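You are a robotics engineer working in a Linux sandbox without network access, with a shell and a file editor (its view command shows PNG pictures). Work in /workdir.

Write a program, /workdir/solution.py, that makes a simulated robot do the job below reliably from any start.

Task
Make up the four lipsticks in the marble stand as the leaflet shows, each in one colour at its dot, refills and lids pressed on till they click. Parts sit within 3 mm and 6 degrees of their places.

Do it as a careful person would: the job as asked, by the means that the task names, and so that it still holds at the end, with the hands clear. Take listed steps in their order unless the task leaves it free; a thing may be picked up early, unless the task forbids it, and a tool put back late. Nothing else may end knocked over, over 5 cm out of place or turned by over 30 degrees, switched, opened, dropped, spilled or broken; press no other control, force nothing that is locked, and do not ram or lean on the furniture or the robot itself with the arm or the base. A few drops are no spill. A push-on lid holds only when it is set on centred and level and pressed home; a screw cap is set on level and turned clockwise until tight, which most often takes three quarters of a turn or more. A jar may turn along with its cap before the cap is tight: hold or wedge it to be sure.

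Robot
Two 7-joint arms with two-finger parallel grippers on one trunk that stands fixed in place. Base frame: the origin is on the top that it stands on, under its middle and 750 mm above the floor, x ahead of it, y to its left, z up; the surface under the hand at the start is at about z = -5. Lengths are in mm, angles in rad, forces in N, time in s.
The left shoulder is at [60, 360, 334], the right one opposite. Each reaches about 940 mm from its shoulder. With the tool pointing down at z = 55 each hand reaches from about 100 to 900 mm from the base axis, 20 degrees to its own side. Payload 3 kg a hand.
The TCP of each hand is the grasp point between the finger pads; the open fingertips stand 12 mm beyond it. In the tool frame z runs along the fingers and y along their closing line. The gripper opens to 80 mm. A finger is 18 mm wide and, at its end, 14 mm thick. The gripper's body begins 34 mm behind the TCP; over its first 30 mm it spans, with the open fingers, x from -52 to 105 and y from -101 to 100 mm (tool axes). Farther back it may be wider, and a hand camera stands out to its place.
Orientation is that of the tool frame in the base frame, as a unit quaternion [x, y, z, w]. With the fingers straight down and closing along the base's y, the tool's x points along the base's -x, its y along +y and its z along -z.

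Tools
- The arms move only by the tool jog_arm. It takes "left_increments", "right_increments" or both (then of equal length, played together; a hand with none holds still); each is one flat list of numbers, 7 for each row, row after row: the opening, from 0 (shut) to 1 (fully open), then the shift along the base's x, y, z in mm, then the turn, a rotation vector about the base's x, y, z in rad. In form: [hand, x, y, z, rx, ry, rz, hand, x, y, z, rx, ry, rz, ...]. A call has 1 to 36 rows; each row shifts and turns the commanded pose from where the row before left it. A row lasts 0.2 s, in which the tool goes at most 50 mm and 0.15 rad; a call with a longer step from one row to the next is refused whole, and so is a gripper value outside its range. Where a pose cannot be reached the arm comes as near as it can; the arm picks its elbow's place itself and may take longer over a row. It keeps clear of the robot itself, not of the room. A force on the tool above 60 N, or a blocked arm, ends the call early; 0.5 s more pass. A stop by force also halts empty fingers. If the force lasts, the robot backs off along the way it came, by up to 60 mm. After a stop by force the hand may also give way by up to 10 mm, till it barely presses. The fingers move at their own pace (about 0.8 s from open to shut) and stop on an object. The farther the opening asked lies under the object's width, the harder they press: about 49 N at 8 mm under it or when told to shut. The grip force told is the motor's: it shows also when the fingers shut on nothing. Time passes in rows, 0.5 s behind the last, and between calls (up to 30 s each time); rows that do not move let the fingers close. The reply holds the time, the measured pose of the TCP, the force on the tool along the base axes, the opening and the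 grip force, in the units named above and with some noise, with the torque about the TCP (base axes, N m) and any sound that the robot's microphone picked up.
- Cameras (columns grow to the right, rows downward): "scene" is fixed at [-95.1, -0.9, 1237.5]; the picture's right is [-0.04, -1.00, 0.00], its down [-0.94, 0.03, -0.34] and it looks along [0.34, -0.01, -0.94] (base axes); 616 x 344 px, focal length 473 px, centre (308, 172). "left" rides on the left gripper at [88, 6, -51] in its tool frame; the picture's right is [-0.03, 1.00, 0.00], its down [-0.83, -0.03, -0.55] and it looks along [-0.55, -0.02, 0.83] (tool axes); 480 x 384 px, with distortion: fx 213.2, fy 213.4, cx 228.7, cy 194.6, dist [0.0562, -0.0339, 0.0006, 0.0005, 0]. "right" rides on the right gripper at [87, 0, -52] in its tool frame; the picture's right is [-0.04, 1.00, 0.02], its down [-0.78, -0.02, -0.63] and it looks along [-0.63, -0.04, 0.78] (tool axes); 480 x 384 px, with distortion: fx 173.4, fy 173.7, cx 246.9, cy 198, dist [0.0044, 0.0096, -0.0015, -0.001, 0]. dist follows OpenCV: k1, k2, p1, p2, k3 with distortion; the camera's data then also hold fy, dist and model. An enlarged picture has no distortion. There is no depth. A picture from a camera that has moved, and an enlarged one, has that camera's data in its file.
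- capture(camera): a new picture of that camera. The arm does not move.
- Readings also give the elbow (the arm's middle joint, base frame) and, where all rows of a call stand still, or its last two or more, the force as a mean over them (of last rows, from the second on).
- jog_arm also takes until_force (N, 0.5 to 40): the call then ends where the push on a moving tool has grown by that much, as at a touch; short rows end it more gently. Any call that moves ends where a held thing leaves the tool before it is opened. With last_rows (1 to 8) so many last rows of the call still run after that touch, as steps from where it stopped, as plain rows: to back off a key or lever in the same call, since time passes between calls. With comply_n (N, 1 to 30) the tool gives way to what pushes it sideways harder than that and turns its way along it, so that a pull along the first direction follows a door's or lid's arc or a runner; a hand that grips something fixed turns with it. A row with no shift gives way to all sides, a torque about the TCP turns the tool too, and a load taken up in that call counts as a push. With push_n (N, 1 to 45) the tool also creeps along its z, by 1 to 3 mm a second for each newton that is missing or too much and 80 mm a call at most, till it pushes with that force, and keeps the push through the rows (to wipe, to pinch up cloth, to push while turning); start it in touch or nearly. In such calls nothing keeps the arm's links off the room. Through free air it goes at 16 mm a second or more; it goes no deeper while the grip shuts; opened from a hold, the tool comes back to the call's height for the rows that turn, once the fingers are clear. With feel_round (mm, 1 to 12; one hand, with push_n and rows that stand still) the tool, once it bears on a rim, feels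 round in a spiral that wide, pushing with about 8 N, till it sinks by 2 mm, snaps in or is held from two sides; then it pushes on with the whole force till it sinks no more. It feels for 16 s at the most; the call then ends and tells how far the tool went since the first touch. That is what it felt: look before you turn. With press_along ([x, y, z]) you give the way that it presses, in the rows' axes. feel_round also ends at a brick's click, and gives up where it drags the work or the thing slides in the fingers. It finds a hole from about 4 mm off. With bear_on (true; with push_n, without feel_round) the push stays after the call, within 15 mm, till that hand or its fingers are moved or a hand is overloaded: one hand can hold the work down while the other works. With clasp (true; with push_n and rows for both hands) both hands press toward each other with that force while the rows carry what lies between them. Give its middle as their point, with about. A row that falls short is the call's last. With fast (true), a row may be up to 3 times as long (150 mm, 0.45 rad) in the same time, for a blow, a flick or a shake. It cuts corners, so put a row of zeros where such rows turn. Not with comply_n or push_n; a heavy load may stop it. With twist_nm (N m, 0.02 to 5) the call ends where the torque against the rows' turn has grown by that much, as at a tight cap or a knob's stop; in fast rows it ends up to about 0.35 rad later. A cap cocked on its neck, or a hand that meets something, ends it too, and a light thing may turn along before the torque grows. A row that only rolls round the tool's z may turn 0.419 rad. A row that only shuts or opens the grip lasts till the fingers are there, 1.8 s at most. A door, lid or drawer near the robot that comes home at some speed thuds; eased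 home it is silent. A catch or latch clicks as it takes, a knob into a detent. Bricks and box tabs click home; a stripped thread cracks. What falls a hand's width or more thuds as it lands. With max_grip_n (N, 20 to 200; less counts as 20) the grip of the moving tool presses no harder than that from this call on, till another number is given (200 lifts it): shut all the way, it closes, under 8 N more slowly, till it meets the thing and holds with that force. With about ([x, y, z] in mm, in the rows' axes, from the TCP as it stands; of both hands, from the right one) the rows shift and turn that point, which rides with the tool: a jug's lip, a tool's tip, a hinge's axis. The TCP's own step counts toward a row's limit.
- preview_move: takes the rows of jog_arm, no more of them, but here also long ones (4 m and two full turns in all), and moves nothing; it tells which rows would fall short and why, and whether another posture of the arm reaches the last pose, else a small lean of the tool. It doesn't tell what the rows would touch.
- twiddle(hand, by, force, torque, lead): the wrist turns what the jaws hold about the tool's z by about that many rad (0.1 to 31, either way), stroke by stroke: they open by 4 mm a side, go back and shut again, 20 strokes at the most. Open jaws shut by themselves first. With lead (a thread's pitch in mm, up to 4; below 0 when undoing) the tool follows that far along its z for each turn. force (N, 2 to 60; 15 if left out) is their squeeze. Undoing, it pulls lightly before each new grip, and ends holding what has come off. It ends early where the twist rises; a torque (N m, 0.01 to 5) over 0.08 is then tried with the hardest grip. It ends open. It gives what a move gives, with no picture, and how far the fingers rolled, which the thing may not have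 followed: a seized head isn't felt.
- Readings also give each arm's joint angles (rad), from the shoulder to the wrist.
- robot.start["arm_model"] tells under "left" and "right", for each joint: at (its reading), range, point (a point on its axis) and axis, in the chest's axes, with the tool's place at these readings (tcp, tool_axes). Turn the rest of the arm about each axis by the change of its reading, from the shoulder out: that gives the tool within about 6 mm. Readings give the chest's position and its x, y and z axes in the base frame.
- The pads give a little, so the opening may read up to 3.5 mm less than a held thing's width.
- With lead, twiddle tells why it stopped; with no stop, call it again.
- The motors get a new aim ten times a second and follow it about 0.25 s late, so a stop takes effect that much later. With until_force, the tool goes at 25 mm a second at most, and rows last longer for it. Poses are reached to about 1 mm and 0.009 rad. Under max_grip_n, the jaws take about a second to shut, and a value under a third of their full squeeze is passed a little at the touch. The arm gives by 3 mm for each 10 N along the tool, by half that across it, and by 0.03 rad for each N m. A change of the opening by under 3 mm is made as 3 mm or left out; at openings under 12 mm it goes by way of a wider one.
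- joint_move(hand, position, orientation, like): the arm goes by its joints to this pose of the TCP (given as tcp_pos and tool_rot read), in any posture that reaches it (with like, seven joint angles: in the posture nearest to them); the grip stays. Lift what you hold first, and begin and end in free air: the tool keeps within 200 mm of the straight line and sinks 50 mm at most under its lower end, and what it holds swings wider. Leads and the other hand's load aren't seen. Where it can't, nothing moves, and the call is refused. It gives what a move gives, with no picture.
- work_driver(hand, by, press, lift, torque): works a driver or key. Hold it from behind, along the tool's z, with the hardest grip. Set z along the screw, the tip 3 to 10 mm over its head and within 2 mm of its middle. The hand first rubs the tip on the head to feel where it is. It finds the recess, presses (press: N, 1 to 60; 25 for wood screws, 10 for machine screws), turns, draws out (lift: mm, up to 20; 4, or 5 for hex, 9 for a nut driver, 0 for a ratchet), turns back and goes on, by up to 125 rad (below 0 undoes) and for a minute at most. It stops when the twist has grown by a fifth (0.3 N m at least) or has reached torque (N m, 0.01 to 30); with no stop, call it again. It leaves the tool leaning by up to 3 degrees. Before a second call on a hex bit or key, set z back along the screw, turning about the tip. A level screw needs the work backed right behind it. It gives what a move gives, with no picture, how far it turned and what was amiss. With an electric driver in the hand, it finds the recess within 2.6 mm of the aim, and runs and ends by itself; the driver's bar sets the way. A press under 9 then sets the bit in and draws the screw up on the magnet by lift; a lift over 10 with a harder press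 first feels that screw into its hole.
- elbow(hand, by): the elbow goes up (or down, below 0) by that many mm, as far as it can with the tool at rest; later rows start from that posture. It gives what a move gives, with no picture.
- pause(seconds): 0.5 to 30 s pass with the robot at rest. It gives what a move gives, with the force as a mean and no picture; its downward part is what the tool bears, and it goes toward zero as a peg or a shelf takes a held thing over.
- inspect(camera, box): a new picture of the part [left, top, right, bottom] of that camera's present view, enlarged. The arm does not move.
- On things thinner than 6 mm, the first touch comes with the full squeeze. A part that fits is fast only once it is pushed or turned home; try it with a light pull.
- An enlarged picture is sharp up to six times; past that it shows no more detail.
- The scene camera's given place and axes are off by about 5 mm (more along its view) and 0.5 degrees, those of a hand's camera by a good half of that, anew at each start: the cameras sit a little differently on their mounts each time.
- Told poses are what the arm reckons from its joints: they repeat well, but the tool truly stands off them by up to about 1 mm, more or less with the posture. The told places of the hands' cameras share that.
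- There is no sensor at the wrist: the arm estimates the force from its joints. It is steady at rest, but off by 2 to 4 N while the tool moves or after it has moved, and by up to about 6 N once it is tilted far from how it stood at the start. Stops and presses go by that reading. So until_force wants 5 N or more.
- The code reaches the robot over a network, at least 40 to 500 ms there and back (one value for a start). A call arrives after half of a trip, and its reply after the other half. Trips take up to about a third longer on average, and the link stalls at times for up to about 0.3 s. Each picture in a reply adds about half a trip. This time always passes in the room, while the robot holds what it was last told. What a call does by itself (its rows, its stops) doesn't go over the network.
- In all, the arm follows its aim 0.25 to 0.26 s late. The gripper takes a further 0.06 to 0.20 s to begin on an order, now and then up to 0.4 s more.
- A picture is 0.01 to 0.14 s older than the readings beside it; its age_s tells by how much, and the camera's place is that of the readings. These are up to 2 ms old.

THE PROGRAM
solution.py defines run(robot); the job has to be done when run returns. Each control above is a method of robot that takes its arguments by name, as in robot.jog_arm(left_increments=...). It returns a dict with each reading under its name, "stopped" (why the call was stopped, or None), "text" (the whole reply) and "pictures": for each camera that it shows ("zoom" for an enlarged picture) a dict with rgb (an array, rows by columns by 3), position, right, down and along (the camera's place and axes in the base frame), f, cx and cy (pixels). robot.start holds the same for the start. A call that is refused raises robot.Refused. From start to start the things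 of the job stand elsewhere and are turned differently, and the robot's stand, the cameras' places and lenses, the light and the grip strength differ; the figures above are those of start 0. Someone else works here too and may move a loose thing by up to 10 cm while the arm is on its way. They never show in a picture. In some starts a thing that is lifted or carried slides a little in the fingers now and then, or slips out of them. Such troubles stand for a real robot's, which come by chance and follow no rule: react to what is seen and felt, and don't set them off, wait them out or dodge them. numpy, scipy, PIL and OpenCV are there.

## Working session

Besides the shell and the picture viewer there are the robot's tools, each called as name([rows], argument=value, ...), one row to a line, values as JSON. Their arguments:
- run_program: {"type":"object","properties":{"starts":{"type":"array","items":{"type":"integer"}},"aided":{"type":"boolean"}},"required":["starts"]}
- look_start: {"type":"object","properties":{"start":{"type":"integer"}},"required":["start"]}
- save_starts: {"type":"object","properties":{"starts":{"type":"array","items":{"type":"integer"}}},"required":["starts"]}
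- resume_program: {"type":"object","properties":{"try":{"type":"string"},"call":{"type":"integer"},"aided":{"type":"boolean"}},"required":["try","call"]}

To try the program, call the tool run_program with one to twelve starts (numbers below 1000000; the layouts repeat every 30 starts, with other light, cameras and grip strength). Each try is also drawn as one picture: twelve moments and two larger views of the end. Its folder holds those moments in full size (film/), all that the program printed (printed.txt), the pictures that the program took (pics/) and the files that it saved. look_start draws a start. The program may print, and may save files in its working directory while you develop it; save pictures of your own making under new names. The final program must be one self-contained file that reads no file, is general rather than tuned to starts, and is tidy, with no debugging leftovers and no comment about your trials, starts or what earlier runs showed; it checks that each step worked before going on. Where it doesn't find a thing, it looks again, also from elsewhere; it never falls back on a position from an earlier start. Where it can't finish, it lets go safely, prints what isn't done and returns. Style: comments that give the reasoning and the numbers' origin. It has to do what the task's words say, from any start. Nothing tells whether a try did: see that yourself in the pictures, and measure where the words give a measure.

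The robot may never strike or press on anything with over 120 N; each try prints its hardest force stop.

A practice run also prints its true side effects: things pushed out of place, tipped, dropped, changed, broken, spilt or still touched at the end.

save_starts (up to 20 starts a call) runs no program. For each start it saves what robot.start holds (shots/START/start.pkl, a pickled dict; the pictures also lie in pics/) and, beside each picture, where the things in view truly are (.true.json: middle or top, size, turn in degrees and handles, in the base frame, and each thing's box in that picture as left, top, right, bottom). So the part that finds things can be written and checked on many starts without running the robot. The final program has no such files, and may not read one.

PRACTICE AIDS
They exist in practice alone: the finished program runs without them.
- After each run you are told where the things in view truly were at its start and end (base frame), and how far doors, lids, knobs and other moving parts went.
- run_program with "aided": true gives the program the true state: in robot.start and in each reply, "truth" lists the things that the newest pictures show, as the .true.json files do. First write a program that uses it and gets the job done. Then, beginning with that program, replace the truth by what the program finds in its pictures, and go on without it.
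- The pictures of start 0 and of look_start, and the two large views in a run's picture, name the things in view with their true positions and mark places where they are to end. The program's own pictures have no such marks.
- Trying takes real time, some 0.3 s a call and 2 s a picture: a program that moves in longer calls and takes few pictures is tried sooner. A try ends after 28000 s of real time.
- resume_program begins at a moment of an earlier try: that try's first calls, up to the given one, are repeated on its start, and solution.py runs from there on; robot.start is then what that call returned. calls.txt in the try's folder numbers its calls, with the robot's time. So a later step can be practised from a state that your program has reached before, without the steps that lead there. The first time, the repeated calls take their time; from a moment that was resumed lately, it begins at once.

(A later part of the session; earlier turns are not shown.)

```bash
cd /workdir && ls dev dev/src && wc -l dev/src/* && cat dev/build.sh
```

```text
dev:
a.png
b.png
base0.py
build.sh
data.py
dbg.py
e1.py
e2.py
e3.py
e4.py
e5.py
e6.py
e7.py
lib.py
m1.py
m2.py
m3.py
mock.py
mont.py
scenes0.png
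scenes1.png
scenes2.png
scenes3.png
scenes4.png
show.py
src
t1.py
t10.py
t11.py
t2.py
t3.py
t4.py
t5.py
t6.py
t7.py
t8.py
t9.py

dev/src:
00_head.py
10_geometry.py
20_kinematics.py
30_robot.py
40_things.py
50_fitting.py
60_finding.py
70_planning.py
75_grasps.py
80_eyes.py
90_job.py
   12 dev/src/00_head.py
  115 dev/src/10_geometry.py
   79 dev/src/20_kinematics.py
  260 dev/src/30_robot.py
  201 dev/src/40_things.py
  124 dev/src/50_fitting.py
  238 dev/src/60_finding.py
  218 dev/src/70_planning.py
  197 dev/src/75_grasps.py
  240 dev/src/80_eyes.py
  251 dev/src/90_job.py
 1935 total
#!/bin/sh
cd /workdir && cat dev/src/*.py > dev/lib.py && cat dev/lib.py $@ > solution.py && python3 -c "import ast;ast.parse(open('solution.py').read())"
```

```bash
cd /workdir/dev/src && cat 00_head.py 10_geometry.py 20_kinematics.py 30_robot.py
```

```text
"""Make up four lipsticks in the marble stand."""

import collections
import dataclasses
import functools
import itertools

import cv2
import numpy as np
from scipy import ndimage
from scipy.optimize import least_squares
from scipy.spatial.transform import Rotation

# ---------------------------------------------------------------- geometry

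UP = np.array([0.0, 0.0, 1.0])
HANDS = ("left", "right")


def unit(v):
    v = np.asarray(v, float)
    return v / np.maximum(np.linalg.norm(v, axis=-1, keepdims=True), 1e-9)


def dot(a, b):
    return np.sum(a * b, axis=-1)


def turn(vector):
    """Rotation matrix of a rotation vector."""
    return Rotation.from_rotvec(vector).as_matrix()


def turn_between(start, end):
    """Rotation vector, in base axes, that takes one orientation to another."""
    return Rotation.from_matrix(end @ start.T).as_rotvec()


def swing(a, b):
    """The smallest rotation that takes direction a to direction b."""
    return turn(unit(np.cross(a, b)) * angle_between(a, b))


def angle_between(a, b):
    return float(np.arctan2(np.linalg.norm(np.cross(a, b)), a @ b))


def heading(angle):
    return np.array([np.cos(angle), np.sin(angle), 0.0])


def frame(z, x):
    """Orientation with its z along z and its x as near to x as can be."""
    z = unit(z)
    y = unit(np.cross(z, x))
    return np.column_stack([np.cross(y, z), y, z])


def frame_about(z):
    """Any orientation with its z along z."""
    return frame(z, np.eye(3)[np.argmin(np.abs(z))])


def ball(middle, radius):
    return middle + radius * unit([way for way in itertools.product((-1, 0, 1), repeat=3) if any(way)])


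def ramp(value, zero, one):
    return np.clip((value - zero) / (one - zero), 0, 1)


class Pose:
    """A place p and an orientation R (its columns are the frame's axes)."""

    def __init__(self, p, R):
        self.p, self.R = np.array(p, float), np.array(R, float)

    def __matmul__(self, inner):
        return Pose(self.p + self.R @ inner.p, self.R @ inner.R)

    def inverse(self):
        return Pose(-self.R.T @ self.p, self.R.T)

    def world(self, points):
        return np.asarray(points, float) @ self.R.T + self.p

    def local(self, points):
        return (np.asarray(points, float) - self.p) @ self.R

    def shifted(self, by):
        return Pose(self.p + by, self.R)

    def near(self, other, mm, rad):
        return np.linalg.norm(self.p - other.p) < mm and np.linalg.norm(turn_between(self.R, other.R)) < rad


class Box:
    def __init__(self, pose, half):
        self.pose, self.half = pose, np.array(half, float)

    @classmethod
    def between(cls, low, high):
        low, high = np.array(low, float), np.array(high, float)
        return cls(Pose((low + high) / 2, np.eye(3)), np.abs(high - low) / 2)

    def carried(self, pose):
        return Box(pose @ self.pose, self.half)

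    def distance(self, points):
        """Signed distance: below zero inside."""
        q = np.abs(self.pose.local(points)) - self.half
        return np.linalg.norm(np.maximum(q, 0), axis=-1) + np.minimum(q.max(axis=-1), 0)

    def edges(self, step=1e6):
        """Points along the edges; with no step, the corners."""
        lines = [np.linspace(-h, h, int(np.ceil(2 * h / step)) + 1) for h in self.half]
        grid = np.stack(np.meshgrid(*lines), axis=-1).reshape(-1, 3)
        return self.pose.world(grid[np.isclose(np.abs(grid), self.half).sum(axis=1) >= 2])

    def hides(self, eye, points, grow=0.0):
        """Which of the points have this box between themselves and the eye."""
        start = self.pose.local(eye)
        way = self.pose.local(points) - start
        way = np.where(np.abs(way) < 1e-9, 1e-9, way)
        a, b = (-self.half - grow - start) / way, (self.half + grow - start) / way
        enter, leave = np.minimum(a, b).max(axis=-1), np.maximum(a, b).min(axis=-1)
        return (enter < leave) & (enter < 1) & (leave > 0)


# -------------------------------------------------------------- kinematics

# Link lengths, as the joint points of robot.start["arm_model"] give them.
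UPPER_ARM, FOREARM, ELBOW_OFFSET, WRIST_OFFSET, TOOL_LENGTH = 316.0, 384.0, 82.5, 88.0, 207.0

# Balls that cover the links, as they look in the pictures: (link, place on it, radius).
BALLS = [("post", (0, 0, -305), 92), ("post", (0, 0, -225), 80), ("post", (0, 0, -140), 68),
         ("post", (0, -65, 0), 70), ("post", (0, 65, 0), 70), ("upper", (0, 0, 115), 68),
         ("upper", (0, 0, 220), 65), ("fore", (0, -50, 0), 65), ("fore", (0, 50, 0), 65),
         ("fore", (-82, 0, 95), 65), ("wrist", (0, 10, -195), 62), ("wrist", (0, 65, -95), 50),
         ("wrist", (0, 70, 0), 62), ("wrist", (0, 0, 0), 58), ("tool", (0, 0, -30), 54), ("tool", (0, 0, 50), 52)]
BALL_RADII = np.array([radius for _, _, radius in BALLS], float)


class Kinematics:
    """One arm's joints. The left arm is the right one mirrored in y."""

    def __init__(self, start, hand):
        model = start["arm_model"][hand]
        self.mirror = np.array([1.0, -1.0 if hand == "left" else 1.0, 1.0])
        self.shoulder = np.array(start["chest position"]) + model["point"][0]
        self.low, self.high = np.array(model["range"]).T

    def margin(self, joints):
        """How far the nearest joint is from its stop."""
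        return np.minimum(joints - self.low, self.high - joints).min(axis=-1)

    def forward(self, joints):
        """For rows of joint angles: the TCP, the tool's axes and the middles of the links' balls."""
        joints = np.atleast_2d(joints)
        turns = [turn(np.outer(joints[:, k], [0.0, 1.0, 0.0] if k % 2 else UP)) for k in range(7)]
        post, _, upper, fore, _, wrist, tool = itertools.accumulate(turns, np.matmul)
        elbow = upper @ [ELBOW_OFFSET, 0, UPPER_ARM]
        carpus = elbow + fore @ [-ELBOW_OFFSET, 0, FOREARM]
        flange = carpus + wrist @ [-WRIST_OFFSET, 0, 0]
        links = {"post": (0, post), "upper": (0, upper), "fore": (elbow, fore),
                 "wrist": (carpus, fore @ turns[4]), "tool": (flange, tool)}
        balls = np.stack([links[link][0] + links[link][1] @ place for link, place, _ in BALLS], axis=1)
        return (self.shoulder + (flange + tool[..., 2] * TOOL_LENGTH) * self.mirror,
                tool * np.outer(self.mirror, self.mirror), self.shoulder + balls * self.mirror)

    def postures(self, pose, margin=0.04):
        """All postures that reach a pose, in closed form for a sweep of the last joint."""
        x, y, z = (pose.R * np.outer(self.mirror, self.mirror)).T
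        j7, bend, side = (g.ravel() for g in np.meshgrid(
            np.arange(self.low[6], self.high[6], 0.04), [1.0, -1.0], [1.0, -1.0]))
        outward = np.outer(np.sin(j7), y) - np.outer(np.cos(j7), x)
        axis6 = np.outer(np.sin(j7), x) + np.outer(np.cos(j7), y)
        wrist = (pose.p - self.shoulder) * self.mirror - TOOL_LENGTH * z - WRIST_OFFSET * outward
        span, way = np.linalg.norm(wrist, axis=1), unit(wrist)
        a, b = np.hypot(UPPER_ARM, ELBOW_OFFSET), np.hypot(FOREARM, ELBOW_OFFSET)
        kink_a, kink_b = np.arctan(ELBOW_OFFSET / UPPER_ARM), np.arctan(ELBOW_OFFSET / FOREARM)
        with np.errstate(invalid="ignore", divide="ignore"):   # out of reach gives NaN
            j4 = np.pi + kink_a + kink_b - np.arccos((a * a + b * b - span ** 2) / (2 * a * b))
            off_line = np.arccos((b * b + span ** 2 - a * a) / (2 * b * span)) + kink_b
            along, across = dot(way, outward), way @ z
            slope = np.arctan2(across, along) + bend * np.arccos(np.cos(off_line) / np.hypot(along, across))
            axis5 = np.cos(slope)[:, None] * outward + np.outer(np.sin(slope), z)
            axis4 = unit(np.cross(way, axis5))
            axis3 = np.cos(j4)[:, None] * axis5 - np.sin(j4)[:, None] * np.cross(axis4, axis5)
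            j1 = np.arctan2(side * axis3[:, 1], side * axis3[:, 0])
            j2 = side * np.arccos(np.clip(axis3[:, 2], -1, 1))
            axis2 = np.column_stack([-np.sin(j1), np.cos(j1), 0 * j1])
            j3 = np.arctan2(dot(np.cross(axis2, axis4), axis3), dot(axis2, axis4))
            j5 = np.arctan2(dot(np.cross(axis4, axis6), axis5), dot(axis4, axis6))
            j6 = (np.pi - slope) % (2 * np.pi) - np.pi / 2
            joints = np.column_stack([j1, j2, j3, j4, j5, j6, j7])
            return joints[self.margin(joints) > margin]

    def strain(self, joints):
        """A cost for postures: joints near their stops, and an elbow swung out sideways."""
        room = np.minimum(joints - self.low, self.high - joints)
        # The arm is straight, and cannot follow a line, well before joint 4 meets its stop.
        room[:, 3] = np.minimum(room[:, 3], joints[:, 3] - 0.55)
        sideways = np.sin(joints[:, 1]) * np.sin(joints[:, 2])
        return (np.sum(np.maximum(1 - room / 0.45, 0) ** 2, axis=1) * 3 + 2.5 * sideways ** 2
                + 0.12 * joints[:, 2] ** 2 + 0.04 * joints[:, 4] ** 2)


# ---------------------------------------------------------- arms and cameras

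FULL_OPENING = 80.0
FINGERTIP = 12.0    # the fingertips stand this far beyond the TCP
PAD_HALF = 9.0      # half a finger's width
TOUCH = 7.0         # N; the force reading drifts by up to 4 N in a move
STIFFNESS = 3.3     # N for each mm that the arm gives along the tool


class Setback(Exception):
    """A step did not work; the job looks again and goes on from what it sees."""


class Lost(Setback):
    """The room is not as it was thought to be, so all of it has to be looked at again."""


class Blocked(Setback):
    """No grip on a part has room."""


class Picture:
    """An undistorted picture and the pose of its camera."""

    def __init__(self, rgb, f, centre, pose, tool=None, blinds=()):
        self.rgb, self.f, self.centre = rgb, f, np.array(centre, float)
        self.pose, self.tool = pose, tool
        self.blinds = list(blinds)   # boxes of the camera's own gripper
        self.size = np.array(rgb.shape[1::-1])
        self.level = np.percentile(rgb[::8, ::8].max(axis=-1), 65)   # about the table's brightness

    def project(self, points):
        local = self.pose.local(points)
        return self.centre + self.f * local[..., :2] / np.maximum(local[..., 2:], 1.0)

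    def edge(self, points, tangents):
        """Pixels and normals of edge points; the normals point out of an anticlockwise outline."""
        pixels = self.project(points)
        return pixels, unit(self.project(points + 0.01 * tangents) - pixels)[:, ::-1] * [-1, 1]

    def rays(self, pixels):
        flat = (np.asarray(pixels, float) - self.centre) / self.f
        return unit(flat @ self.pose.R[:, :2].T + self.pose.R[:, 2])

    def on_level(self, pixels, z):
        rays = self.rays(pixels)
        return self.pose.p + rays * (z - self.pose.p[2]) / np.minimum(rays[..., 2:], -0.02)

    def pixel_size(self, point):
        """Millimetres per pixel at a point."""
        return max(self.pose.local(point)[2], 1.0) / self.f

    def shows(self, points, border=2):
        pixels = self.project(points)
        seen = np.all((pixels > border) & (pixels < self.size - 1 - border), axis=-1)
        for box in self.blinds:
            seen &= ~box.hides(self.pose.p, points, 0.5)
        return seen

    def sample(self, pixels):
        """Colours at a grid of pixel places."""
        return cv2.remap(self.rgb, np.float32(pixels), None, cv2.INTER_LINEAR,
                         borderMode=cv2.BORDER_REPLICATE)


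class Camera:
    """Takes enlarged pictures, and corrects their told poses by what was measured."""

    def __init__(self, link, name, arm=None):
        self.link, self.name, self.arm = link, name, arm
        self.lens = link.call("capture", camera=name)["pictures"][name]
        self.size = np.array(self.lens["rgb"].shape[1::-1], float)
        self.correction = Pose(np.zeros(3), np.eye(3))
        self.gain = np.ones(3, np.float32)
        self.mounts = []
        self.note_mount(self.lens)

    @staticmethod
    def told(data):
        axes = np.column_stack([data["right"], data["down"], data["along"]])
        return Pose(data["position"], Rotation.from_matrix(axes).as_matrix())

    def note_mount(self, data):
        """The tool's turn is told to 3 digits only, so the mount is a mean over the first pictures."""
        if len(self.mounts) < 9:
            self.mounts.append(self.arm.pose.inverse() @ self.told(data) if self.arm else self.told(data))
            self.mount = Pose(np.mean([m.p for m in self.mounts], axis=0),
                              Rotation.from_matrix([m.R for m in self.mounts]).mean().as_matrix())

    @property
    def pose(self):
        return (self.arm.pose @ self.mount if self.arm else self.mount) @ self.correction

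    def pixels(self, points):
        """Where points lie in the plain view; good enough to aim an enlargement."""
        local = self.pose.local(points)
        return [self.lens["cx"], self.lens["cy"]] + self.lens["f"] * local[..., :2] / np.maximum(local[..., 2:], 1.0)

    def take(self, middle=None, zoom=1.0):
        half = self.size / 2 / np.clip(zoom, 1.0, 6.0)
        middle = half if middle is None else np.clip(middle, half, self.size - half)
        box = [int(round(v)) for v in (*(middle - half), *(middle + half))]
        data = self.link.call("inspect", camera=self.name, box=box)["pictures"]["zoom"]
        self.note_mount(data)
        tool = self.told(data) @ self.mount.inverse() if self.arm else None
        blinds = [b.carried(tool) for b in self.arm.blinds()] if self.arm else []
        # cx and cy count from the picture's corner, array indices from the first pixel's middle.
        return Picture(np.float32(data["rgb"]) * self.gain, data["f"], (data["cx"] - 0.5, data["cy"] - 0.5),
                       self.told(data) @ self.correction, tool, blinds)

    def look_at(self, *groups):
        """The closest picture that holds all these groups of points."""
        pixels = np.clip(self.pixels(np.vstack(groups)), 0, self.size)
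        low, high = pixels.min(axis=0), pixels.max(axis=0)
        return self.take((low + high) / 2, np.min(self.size / (high - low + 1)))

    def tiles(self, places, detail):
        """Overlapping pictures of the places, at about detail mm a pixel."""
        zoom = np.clip(np.linalg.norm(places.mean(axis=0) - self.pose.p) / self.lens["f"] / detail, 1, 6)
        pixels, span = self.pixels(places), self.size / zoom
        low, high = np.clip([pixels.min(axis=0), pixels.max(axis=0)], 0, self.size)
        counts = np.maximum(np.ceil((high - low - span) / (0.94 * span)), 0).astype(int) + 1
        middles = itertools.product(*map(np.linspace, low + span / 2, high - span / 2, counts))
        return [self.take(middle, zoom) for middle in middles if (np.abs(pixels - middle) < span / 2).all(axis=1).any()]

    def balance(self, pictures, places, tint=(1.0, 1.0, 1.0)):
        """Take the colour cast out of these and all later pictures, by places of a known tint."""
        seen = np.vstack([picture.sample(picture.project(places[None]))[0][picture.shows(places)] for picture in pictures])
        if len(seen):
            cast = (np.median(seen, axis=0) + 1) / tint
            self.gain *= cast.mean() / cast
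            for picture in pictures:
                picture.rgb *= cast.mean() / cast


class Link:
    """Calls the robot, and keeps its newest readings and the sounds it heard."""

    def __init__(self, robot):
        self.robot, self.readings, self.sounds = robot, dict(robot.start), []

    def call(self, control, **arguments):
        try:
            reply = getattr(self.robot, control)(**arguments)
        except self.robot.Refused as refusal:
            raise Setback(f"{control} was refused: {refusal}") from None
        self.readings.update(reply)
        self.sounds += [line for line in reply["text"].splitlines() if line.startswith("heard")]
        return reply


def finger_boxes(opening):
    """Each finger: its 18 x 14 mm end, and the two steps in which it thickens toward the body."""
    steps = ((PAD_HALF, 0, 14, -6, FINGERTIP), (9.5, 5, 19, -16, -6), (10.5, 8, 27, -34, -16))
    return [Box.between((-x, side * (opening / 2 + inner), back), (x, side * (opening / 2 + outer), front))
            for side in (-1, 1) for x, inner, outer, back, front in steps]


class Arm:
    def __init__(self, link, hand):
        self.link, self.hand = link, hand
        self.kinematics = Kinematics(link.readings, hand)
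        self.asked_opening = min(self.opening, FULL_OPENING)
        self.camera = Camera(link, hand, self)
        lens = self.camera.mount
        # The body is slim at its front and has its told width further back; the
        # camera is a cube of about 36 mm behind its lens, on a stalk from the flange.
        self.body = [Box.between((-25, -102, -55), (25, 102, -34)),
                     Box.between((-45, -102, -145), (34, 102, -55)),
                     Box(lens.shifted(-18 * lens.R[:, 2]), (20, 19, 19)),
                     Box.between((34, lens.p[1] - 9, -108), (85, lens.p[1] + 9, -68))]
        self.body_points = np.vstack([box.edges(12) for box in self.body])
        self.load = None               # the held part, in the tool's frame
        self.load_width = 0.0

    def reading(self, name):
        return np.array(self.link.readings[f"{self.hand}_{name}"], float)

    @property
    def pose(self):
        return Pose(self.reading("tcp_pos"), Rotation.from_quat(self.reading("tool_rot")).as_matrix())

    @property
    def joints(self):
        return self.reading("joint angles")

    @property
    def opening(self):
        return float(self.reading("opening"))

    @property
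    def force(self):
        return self.reading("force")

    @property
    def held(self):
        """The held part where it is in the room."""
        return self.load.at(self.pose @ self.load.pose)

    def grips(self, width):
        """The pads give, so the opening reads up to 3.5 mm under a held thing's width."""
        return -5.0 < self.opening - width < 1.5

    def blinds(self):
        return finger_boxes(self.opening) + self.body[:1]

    def jog(self, shift, spin, rows, rest=0, **options):
        """Equal rows, then some at rest. True if the call was stopped early."""
        grip = self.asked_opening / FULL_OPENING
        numbers = [grip, *(shift / max(rows, 1)), *(spin / max(rows, 1))] * rows + [grip, 0, 0, 0, 0, 0, 0] * rest
        reply = self.link.call("jog_arm", **{f"{self.hand}_increments": [float(n) for n in numbers]}, **options)
        return bool(reply["stopped"])

    def line(self, goal, step=20.0, **options):
        """Straight to a pose, step mm a row. True if something stopped it.

        The rows count from the measured pose, so each move makes up for what the last fell short by.
        """
        shift, spin = goal.p - self.pose.p, turn_between(self.pose.R, goal.R)
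        rows = max(np.linalg.norm(shift) / step, np.linalg.norm(spin) / 0.1, 1)
        return self.jog(shift, spin, min(int(np.ceil(rows)), 33), **options)

    def feel_to(self, goal, step):
        """Slowly toward a pose until something is touched; how many mm were left."""
        way = unit(goal.p - self.pose.p)
        self.line(goal, step, until_force=TOUCH)
        return (goal.p - self.pose.p) @ way

    def set_opening(self, opening, squeeze=200):
        self.asked_opening = float(np.clip(opening, 0, FULL_OPENING))
        self.jog(np.zeros(3), np.zeros(3), 0, rest=2, max_grip_n=squeeze)

    def let_go(self, opening):
        for _ in range(3):   # the fingers can be late in starting
            self.set_opening(opening)
            if self.opening > self.asked_opening - 2.5:
                break
        self.load = None

    def close_on(self, part, width, squeeze=200):
        """Shut the fingers; if they meet that width, the part is the load, centred between the pads."""
        for _ in range(3):
            before = self.opening
            self.set_opening(0, squeeze)
            if before - self.opening < 0.5:
                break
        if self.grips(width):
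            load = part.at(self.pose.inverse() @ part.pose)
            axis = unit(load.axis * ([0, 1, 0] if abs(load.axis[1]) > 0.7 else [1, 0, 1]))
            foot = load.middle * [1, 0, 1] - axis * load.length / 2
            self.load, self.load_width = load.at(Pose(foot, frame_about(axis))), width

    def take_posture(self, joints):
        places, axes, _ = self.kinematics.forward(joints)
        reply = self.link.call("joint_move", hand=self.hand, position=places[0].tolist(),
                               orientation=Rotation.from_matrix(axes[0]).as_quat().tolist(), like=joints.tolist())
        if reply["stopped"]:
            raise Setback(f"the {self.hand} arm was stopped on its way: {reply['stopped']}")
```

```bash
cd /workdir/dev/src && cat 40_things.py 50_fitting.py
```

```text
# ------------------------------------------------------------------- things

COLOURS = ("red", "orange", "pink", "purple")
GOLD, BLACK, PLAIN, TINT = 4, 5, 6, 7   # looks; 0 to 3 are the colours, TINT is a part's own
KINDS = ("case", "refill", "lid")       # in the leaflet's order

# The set's proportions, in mm for a hole pitch of 50; its true scale is measured.
# A part is a stack of cones from its foot up: (z, radius, z, radius, look).
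SECTIONS = {
    "case": [(0, 11.45, 31.5, 11.45, TINT), (31.5, 11.5, 36, 11.5, GOLD)],
    "refill": [(0, 5.8, 0.8, 6.55, BLACK), (0.8, 6.55, 16, 6.55, BLACK), (16, 8.8, 38.1, 8.8, GOLD),
               (38.1, 8.8, 39, 8.0, GOLD), (39, 6.25, 46, 6.25, TINT), (46, 6.25, 53, 4.9, TINT),
               (53, 4.9, 57, 1.9, TINT)],
    "lid": [(0, 11.45, 0.4, 11.45, TINT), (0.4, 11.5, 3.5, 11.5, GOLD), (3.5, 11.45, 46.3, 11.45, TINT),
            (46.3, 11.45, 48, 9.8, TINT)],
}
BORES = {"case": (36, 7.0), "lid": (0, 9.3)}            # height and radius of the mouth
SEATS = {"case": -15.5, "refill": 4.5, "lid": 20.5}     # a seated part's foot over the stand's top
ROUND = np.array([heading(a) for a in np.linspace(0, 2 * np.pi, 36, endpoint=False)])


class Part:
    """A case, refill or lid. Its frame is at its foot, with z toward its top."""

    def __init__(self, kind, colour, pose, scale):
        self.kind, self.colour, self.pose, self.scale = kind, colour, pose, scale
        self.sections = np.array(SECTIONS[kind])[:, :4] * scale
        self.length, self.radius = self.sections[-1, 2], self.sections[:, 1].max()

    def __str__(self):
        return f"{COLOURS[self.colour]} {self.kind}"

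    def at(self, pose):
        return Part(self.kind, self.colour, pose, self.scale)

    @property
    def key(self):
        return self.kind, self.colour

    @property
    def axis(self):
        return self.pose.R[:, 2]

    @property
    def middle(self):
        return self.pose.p + self.axis * self.length / 2

    def radius_at(self, z):
        return np.interp(z, self.sections[:, ::2].ravel(), self.sections[:, 1::2].ravel())

    def distance(self, points):
        x, y, z = np.moveaxis(self.pose.local(points)[..., None], -2, 0)
        low, r_low, high, r_high = self.sections.T
        out, beyond = np.hypot(x, y) - np.maximum(r_low, r_high), np.maximum(low - z, z - high)
        return np.where((out > 0) | (beyond > 0), np.hypot(np.maximum(out, 0), np.maximum(beyond, 0)), out).min(axis=-1)

    def surface(self):
        rings = [z * UP + self.radius_at(z) * ROUND[::4] for z in np.linspace(0, self.length, 7)]
        return self.pose.world(np.vstack(rings))

    def hides(self, eye, points, grow=0.0):
        """Which of the points have this part between themselves and the eye."""
        way, far = unit(points - eye), np.linalg.norm(points - eye, axis=-1)
        steps = (way @ (self.middle - eye))[:, None] + np.linspace(-0.5, 0.5, 15) * self.length
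        probes = eye + way[:, None] * np.minimum(steps, far[:, None] - 2 - 2 * grow)[..., None]
        return self.distance(probes).min(axis=1) < grow

    def paint(self, picture, corner, shape, sunk=0.0):
        """The looks that the part gives to a window of a picture; -1 beside it. A hole hides sunk mm."""
        canvas = np.full(shape, -1, np.int8)
        eye = self.pose.local(picture.pose.p)[2]

        def fill(rings, look):
            points = np.vstack([max(z, sunk) * UP + radius * ROUND for z, radius in rings])
            sixteenths = np.int32(np.round(16 * (picture.project(self.pose.world(points)) - corner)))
            cv2.fillConvexPoly(canvas, cv2.convexHull(sixteenths), look, shift=4)

        for k in np.argsort(-np.maximum(self.sections[:, 0] - eye, eye - self.sections[:, 2])):
            fill(self.sections[k].reshape(2, 2), SECTIONS[self.kind][k][4])
        if self.kind in BORES:
            z, radius = np.array(BORES[self.kind]) * self.scale
            if (eye > z) == (z > 0):
                fill([(z, radius)], PLAIN)
        return canvas

    def outline(self, picture):
        """Edge points in the part's frame, their normals in the picture, and the looks behind and ahead."""
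        eye = self.pose.local(picture.pose.p)
        rings = np.unique(self.sections.reshape(-1, 2), axis=0)
        points = [z * UP + radius * ROUND for z, radius in rings]
        tangents = [np.cross(UP, ROUND)] * len(rings)
        for (low, r_low, high, r_high), side in itertools.product(self.sections, (-1, 1)):
            slope = (r_high - r_low) / (high - low)
            grazing = (r_low + slope * (eye[2] - low)) / max(np.hypot(*eye[:2]), 1e-6)
            if abs(grazing) < 1:
                out = heading(np.arctan2(eye[1], eye[0]) + side * np.arccos(grazing))
                along = np.arange(1.0, high - low - 0.5, 1.2)[:, None]
                points.append(low * UP + r_low * out + along * (UP + slope * out))
                tangents.append(0 * along + UP + slope * out)
        points = np.vstack(points)
        pixels, normals = picture.edge(self.pose.world(points), np.vstack(tangents) @ self.pose.R.T)
        canvas = self.paint(picture, (0, 0), picture.rgb.shape[:2])
        looks = [canvas[tuple(np.clip(np.round(pixels + step * normals), 0, picture.size - 1).astype(int).T[::-1])]
                 for step in (-1.8, 1.8)]
        looks = np.column_stack(looks)
        looks[(looks == PLAIN).any(axis=1)] = PLAIN   # the chamfered mouth has no clear edge
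        return points, normals, np.where(looks < 0, PLAIN, np.where(looks == TINT, self.colour, looks))


class Stand:
    """The marble stand. Its frame is in the middle of its top, x along the holes, y toward them."""

    SIZE = np.array([220.0, 64.0, 24.0])
    HOLES = np.array([[x, 8.5, 0.0] for x in (-75.0, -25.0, 25.0, 75.0)])
    DOTS = HOLES - [0.0, 27.0, 0.0]
    RING_RADIUS, DOT_RADIUS = 14.5, 6.5

    def __init__(self, pose, scale, colours):
        self.pose, self.scale, self.colours = pose, scale, list(colours)
        self.middle = pose.p
        self.box = Box(pose.shifted(-UP * self.SIZE[2] * scale / 2), self.SIZE * scale / 2)

    def at(self, pose):
        return Stand(pose, self.scale, self.colours)

    def seat(self, kind, colour):
        """That part as it sits when it is home."""
        foot = (self.HOLES[self.colours.index(colour)] + SEATS[kind] * UP) * self.scale
        return Part(kind, colour, Pose(self.pose.world(foot), self.pose.R), self.scale)

    def outline(self, picture):
        circles = ([(hole, self.RING_RADIUS, GOLD) for hole in self.HOLES]
                   + [(spot, self.DOT_RADIUS, colour) for spot, colour in zip(self.DOTS, self.colours)])
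        points = np.vstack([centre + radius * ROUND for centre, radius, _ in circles]) * self.scale
        tangents = np.tile(np.cross(UP, ROUND), (len(circles), 1)) @ self.pose.R.T
        looks = np.repeat([(look, PLAIN) for _, _, look in circles], len(ROUND), axis=0)
        return points, picture.edge(self.pose.world(points), tangents)[1], looks


class Rack:
    """The dark refill rack. Its frame is in its middle, x along it."""

    SIZE = np.array([199.0, 39.0, 19.5])
    FLOORS = np.array([[x, 0.0, -3.8] for x in (-75.0, -25.0, 25.0, 75.0)])

    def __init__(self, pose, scale):
        self.pose, self.scale, self.middle = pose, scale, pose.p
        self.box = Box(pose, self.SIZE * scale / 2)

    def at(self, pose):
        return Rack(pose, self.scale)

    def outline(self, picture):
        corners = np.array(list(itertools.product((-1, 1), repeat=3))) * self.box.half
        hull = corners[cv2.convexHull(np.float32(picture.project(self.pose.world(corners))),
                                      clockwise=True, returnPoints=False).ravel()]
        sides = [np.linspace(a, b, int(np.linalg.norm(b - a) / 3))[1:-1] for a, b in zip(hull, np.roll(hull, -1, axis=0))]
        points, tangents = np.vstack(sides), np.vstack([np.gradient(side, axis=0) for side in sides])
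        normals = picture.edge(self.pose.world(points), tangents @ self.pose.R.T)[1]
        return points, normals, np.tile([BLACK, PLAIN], (len(points), 1))


class Leaflet:
    """The leaflet's board. foot is the middle of its lower edge: x to the right, y away from the robot."""

    LEAN, ASPECT = np.radians(35), 0.78

    def __init__(self, foot, width):
        self.foot, self.width = foot, width
        face = foot @ Pose(np.zeros(3), turn([-self.LEAN, 0, 0]))
        self.box = Box.between((-width / 2, 0, -4), (width / 2, 14, self.ASPECT * width)).carried(face)


class Room:
    """What is known of the table and the things on it."""

    def __init__(self):
        self.table = -5.0      # as the task tells it, until it is measured
        self.stand = self.rack = self.leaflet = None
        self.loose = {}        # by (kind, colour)
        self.seated = set()    # of (kind, colour)

    def tabletop(self):
        """The table is 1200 mm wide, and the leaflet stands at the middle of its far side."""
        return Box.between((-590, -720, -30), (590, 170, 0)).carried(self.leaflet.foot)

    def wall(self):
        """A wall runs along the table's right edge, a little beyond it."""
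        return Box.between((635, -1500, -100), (900, 1000, 2000)).carried(self.leaflet.foot)

    def seated_parts(self):
        return [self.stand.seat(*key) for key in sorted(self.seated)]

    def parts(self, but=()):
        """Loose and seated parts, but for those with the given keys."""
        return [part for part in [*self.loose.values(), *self.seated_parts()] if part.key not in but]

    def blocks(self):
        return [thing.box for thing in (self.stand, self.rack, self.leaflet) if thing]


# ---------------------------------------------------- fitting things to edges


def likeness(rgb, level, palest=0.14):
    """How much each pixel is like each look (last axis), from 0 to 1. level is the table's brightness."""
    hsv = cv2.cvtColor(np.float32(rgb).reshape(-1, 1, 3), cv2.COLOR_RGB2HSV).reshape(rgb.shape)
    hue, saturation, value = (hsv[..., 0] - 180) % 360 + 180, hsv[..., 1], hsv[..., 2]
    coloured = ramp(saturation, palest, 0.32) * ramp(saturation * value, 7, 20)
    # Balanced on the marble, the hues run purple 265, pink 328, red 353, orange 380 and
    # gold 402. Pink is paler than red and gold paler than orange, so those borders slant.
    borders = [245, 295, 352 - 16 * saturation, 368, 380 + 14 * saturation, 432]
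    past = [ramp(hue - border, -3, 3) for border in borders]
    purple, pink, red, orange, gold = (coloured * (a - b) for a, b in zip(past, past[1:]))
    black = ramp(value / level, 0.62, 0.3) * (1 - coloured)
    return np.stack([red, orange, pink, purple, gold, black, 0 * black], axis=-1)


class Edges:
    """Where a picture shows a thing's edges, searched up to reach mm from where they are expected."""

    def __init__(self, picture, thing, reach, screens=()):
        points, normals, looks = thing.outline(picture)
        places = thing.pose.world(points)
        keep = (looks[:, 0] != looks[:, 1]) & picture.shows(places, 4)
        for screen in screens:
            keep &= ~screen.hides(picture.pose.p, places, 1.0)
        self.picture, self.points, self.normals = picture, points[keep], normals[keep]
        self.mm = picture.pixel_size(thing.middle)
        self.pixels, self.weights = picture.project(places[keep]), np.zeros(keep.sum())
        if keep.any():
            self.search(looks[keep], reach / self.mm)

    def search(self, looks, reach):
        step = max(1.0, reach / 14)
        offsets = np.arange(-int(reach / step) - 6, int(reach / step) + 7) * step
        lines = self.pixels[:, None] + offsets[:, None] * self.normals[:, None]
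        beside = self.normals[:, None, ::-1] * [-1, 1]
        rgb = np.mean([self.picture.sample(lines + k * beside) for k in (-1.2, 0, 1.2)], axis=0)
        like = likeness(rgb, self.picture.level, palest=0.03)
        # Black has to stand out against shadows too, so here it counts by the ratio of brightness.
        like[..., BLACK] = -np.log(rgb.max(axis=-1) + 8)
        rows = np.arange(len(lines))
        change = ndimage.gaussian_filter1d(like[rows, :, looks[:, 1]] - like[rows, :, looks[:, 0]], 1.6, order=1) * 5
        best = 4 + np.argmax((np.minimum(change, 1.2) * (1 - 0.4 * np.abs(offsets) / offsets[-1]))[:, 4:-4], axis=1)
        # The looks tell which edge it is; the steepest change of colour next to it tells where exactly.
        steep = np.linalg.norm(ndimage.gaussian_filter1d(rgb, 0.8, axis=1, order=1), axis=-1)
        peak = best - 2 + np.argmax(steep[rows[:, None], best[:, None] + np.arange(-2, 3)], axis=1)
        before, at, after = (steep[rows, peak + k] for k in (-1, 0, 1))
        fraction = np.clip((after - before) / np.maximum(2 * (2 * at - before - after), 1e-6), -0.5, 0.5)
        self.pixels = self.pixels + (offsets[peak] + fraction * step)[:, None] * self.normals
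        self.weights = ramp(change[rows, best], 0.15, 0.5)

    def misses(self, pose):
        """How far, in mm, the edges of the thing at that pose lie from those found."""
        return dot(self.picture.project(pose.world(self.points)) - self.pixels, self.normals) * self.mm

    def support(self, pose):
        """The share of the expected edges that are there."""
        hits = (np.abs(self.misses(pose)) < max(0.6, self.mm)) & (self.weights > 0.3)
        return hits.sum() / max(len(hits), 30)


def fit(thing, picture, slack, reach=4.0, screens=(), axes=np.eye(3)):
    """Move a thing onto its edges. Returns it and the share of its edges that were found.

    slack tells how far it may be off along (mm) and about (rad) the given axes; 0 holds it.
    """
    def moved(x):
        spin = turn(axes @ (x[3:] * slack[3:]))
        place = thing.middle + spin @ (thing.pose.p - thing.middle) + axes @ (x[:3] * slack[:3])
        return Pose(place, spin @ thing.pose.R)

    x = np.zeros(6)
    for narrowed in (reach, reach * 0.6, reach * 0.3, 1.0, 0.8):
        edges = Edges(picture, thing.at(moved(x)), max(narrowed, 0.8), screens)
        for tolerance in np.geomspace(narrowed, max(narrowed / 5, edges.mm / 2), 5):
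            misses = edges.misses(moved(x))
            slopes = np.column_stack([edges.misses(moved(x + 0.01 * d)) - misses for d in np.eye(6)]) / 0.01
            # Neighbouring edge points share their errors, so each counts as good to 1 mm only.
            trust = edges.weights / (1 + (misses / tolerance) ** 2) ** 2
            x -= np.linalg.solve(slopes.T * trust @ slopes + np.eye(6), slopes.T @ (trust * misses) + x)
    return thing.at(moved(x)), edges.support(moved(x))


def calibrate(views, stand, top):
    """Corrections for the hand cameras, the stand at its true scale, and the worst miss in mm.

    views holds (hand, picture, the stand as fitted in it), taken with the hands at several
    heights and turns; top is the height of the stand's top, as touched.
    """
    def unpack(x):
        corrections = {hand: Pose(v[:3], turn(v[3:])) for hand, v in zip(HANDS, x[4:].reshape(2, 6))}
        pose = Pose([*(stand.pose.p[:2] + x[:2]), top], turn(UP * x[2]) @ stand.pose.R)
        return corrections, Stand(pose, stand.scale + x[3], stand.colours)

    def misses(x):
        corrections, true = unpack(x)
        # A hand camera is told to about 3 mm and 0.3 degrees, and the arm is true to about 0.5 mm.
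        rows = [(x[4:].reshape(4, 3) / [[3.0], [0.005], [3.0], [0.005]]).ravel()]
        for hand, picture, seen in views:
            holes = Stand.HOLES[picture.shows(seen.pose.world(Stand.HOLES * seen.scale), 40)]
            before_lens = picture.pose.local(seen.pose.world(holes * seen.scale)) * true.scale / seen.scale
            places = (picture.pose @ corrections[hand]).world(before_lens)
            rows.append((places - true.pose.world(holes * true.scale)).ravel() / 0.5)
        return np.concatenate(rows)

    result = least_squares(misses, np.zeros(16), loss="soft_l1", f_scale=2.0, x_scale="jac")
    return *unpack(result.x), 0.5 * np.abs(result.fun[12:]).max(initial=0)


def scene_correction(told, seen, stand):
    """The correction of the scene camera's pose that puts the stand it saw where the stand is."""
    marks = np.vstack([Stand.HOLES, Stand.DOTS])
    rays = unit(told.local(seen.pose.world(marks * seen.scale)))

    def misses(x):
        before_lens = (told @ Pose(x[:3], turn(x[3:]))).local(stand.pose.world(marks * stand.scale))
        # It is told to about 5 mm, more along its view, and 0.5 degrees.
        return np.concatenate([np.cross(before_lens, rays).ravel() / 0.3, x / [5, 5, 10, 0.009, 0.009, 0.009]])

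    x = least_squares(misses, np.zeros(6), x_scale="jac").x
    return Pose(x[:3], turn(x[3:]))
```

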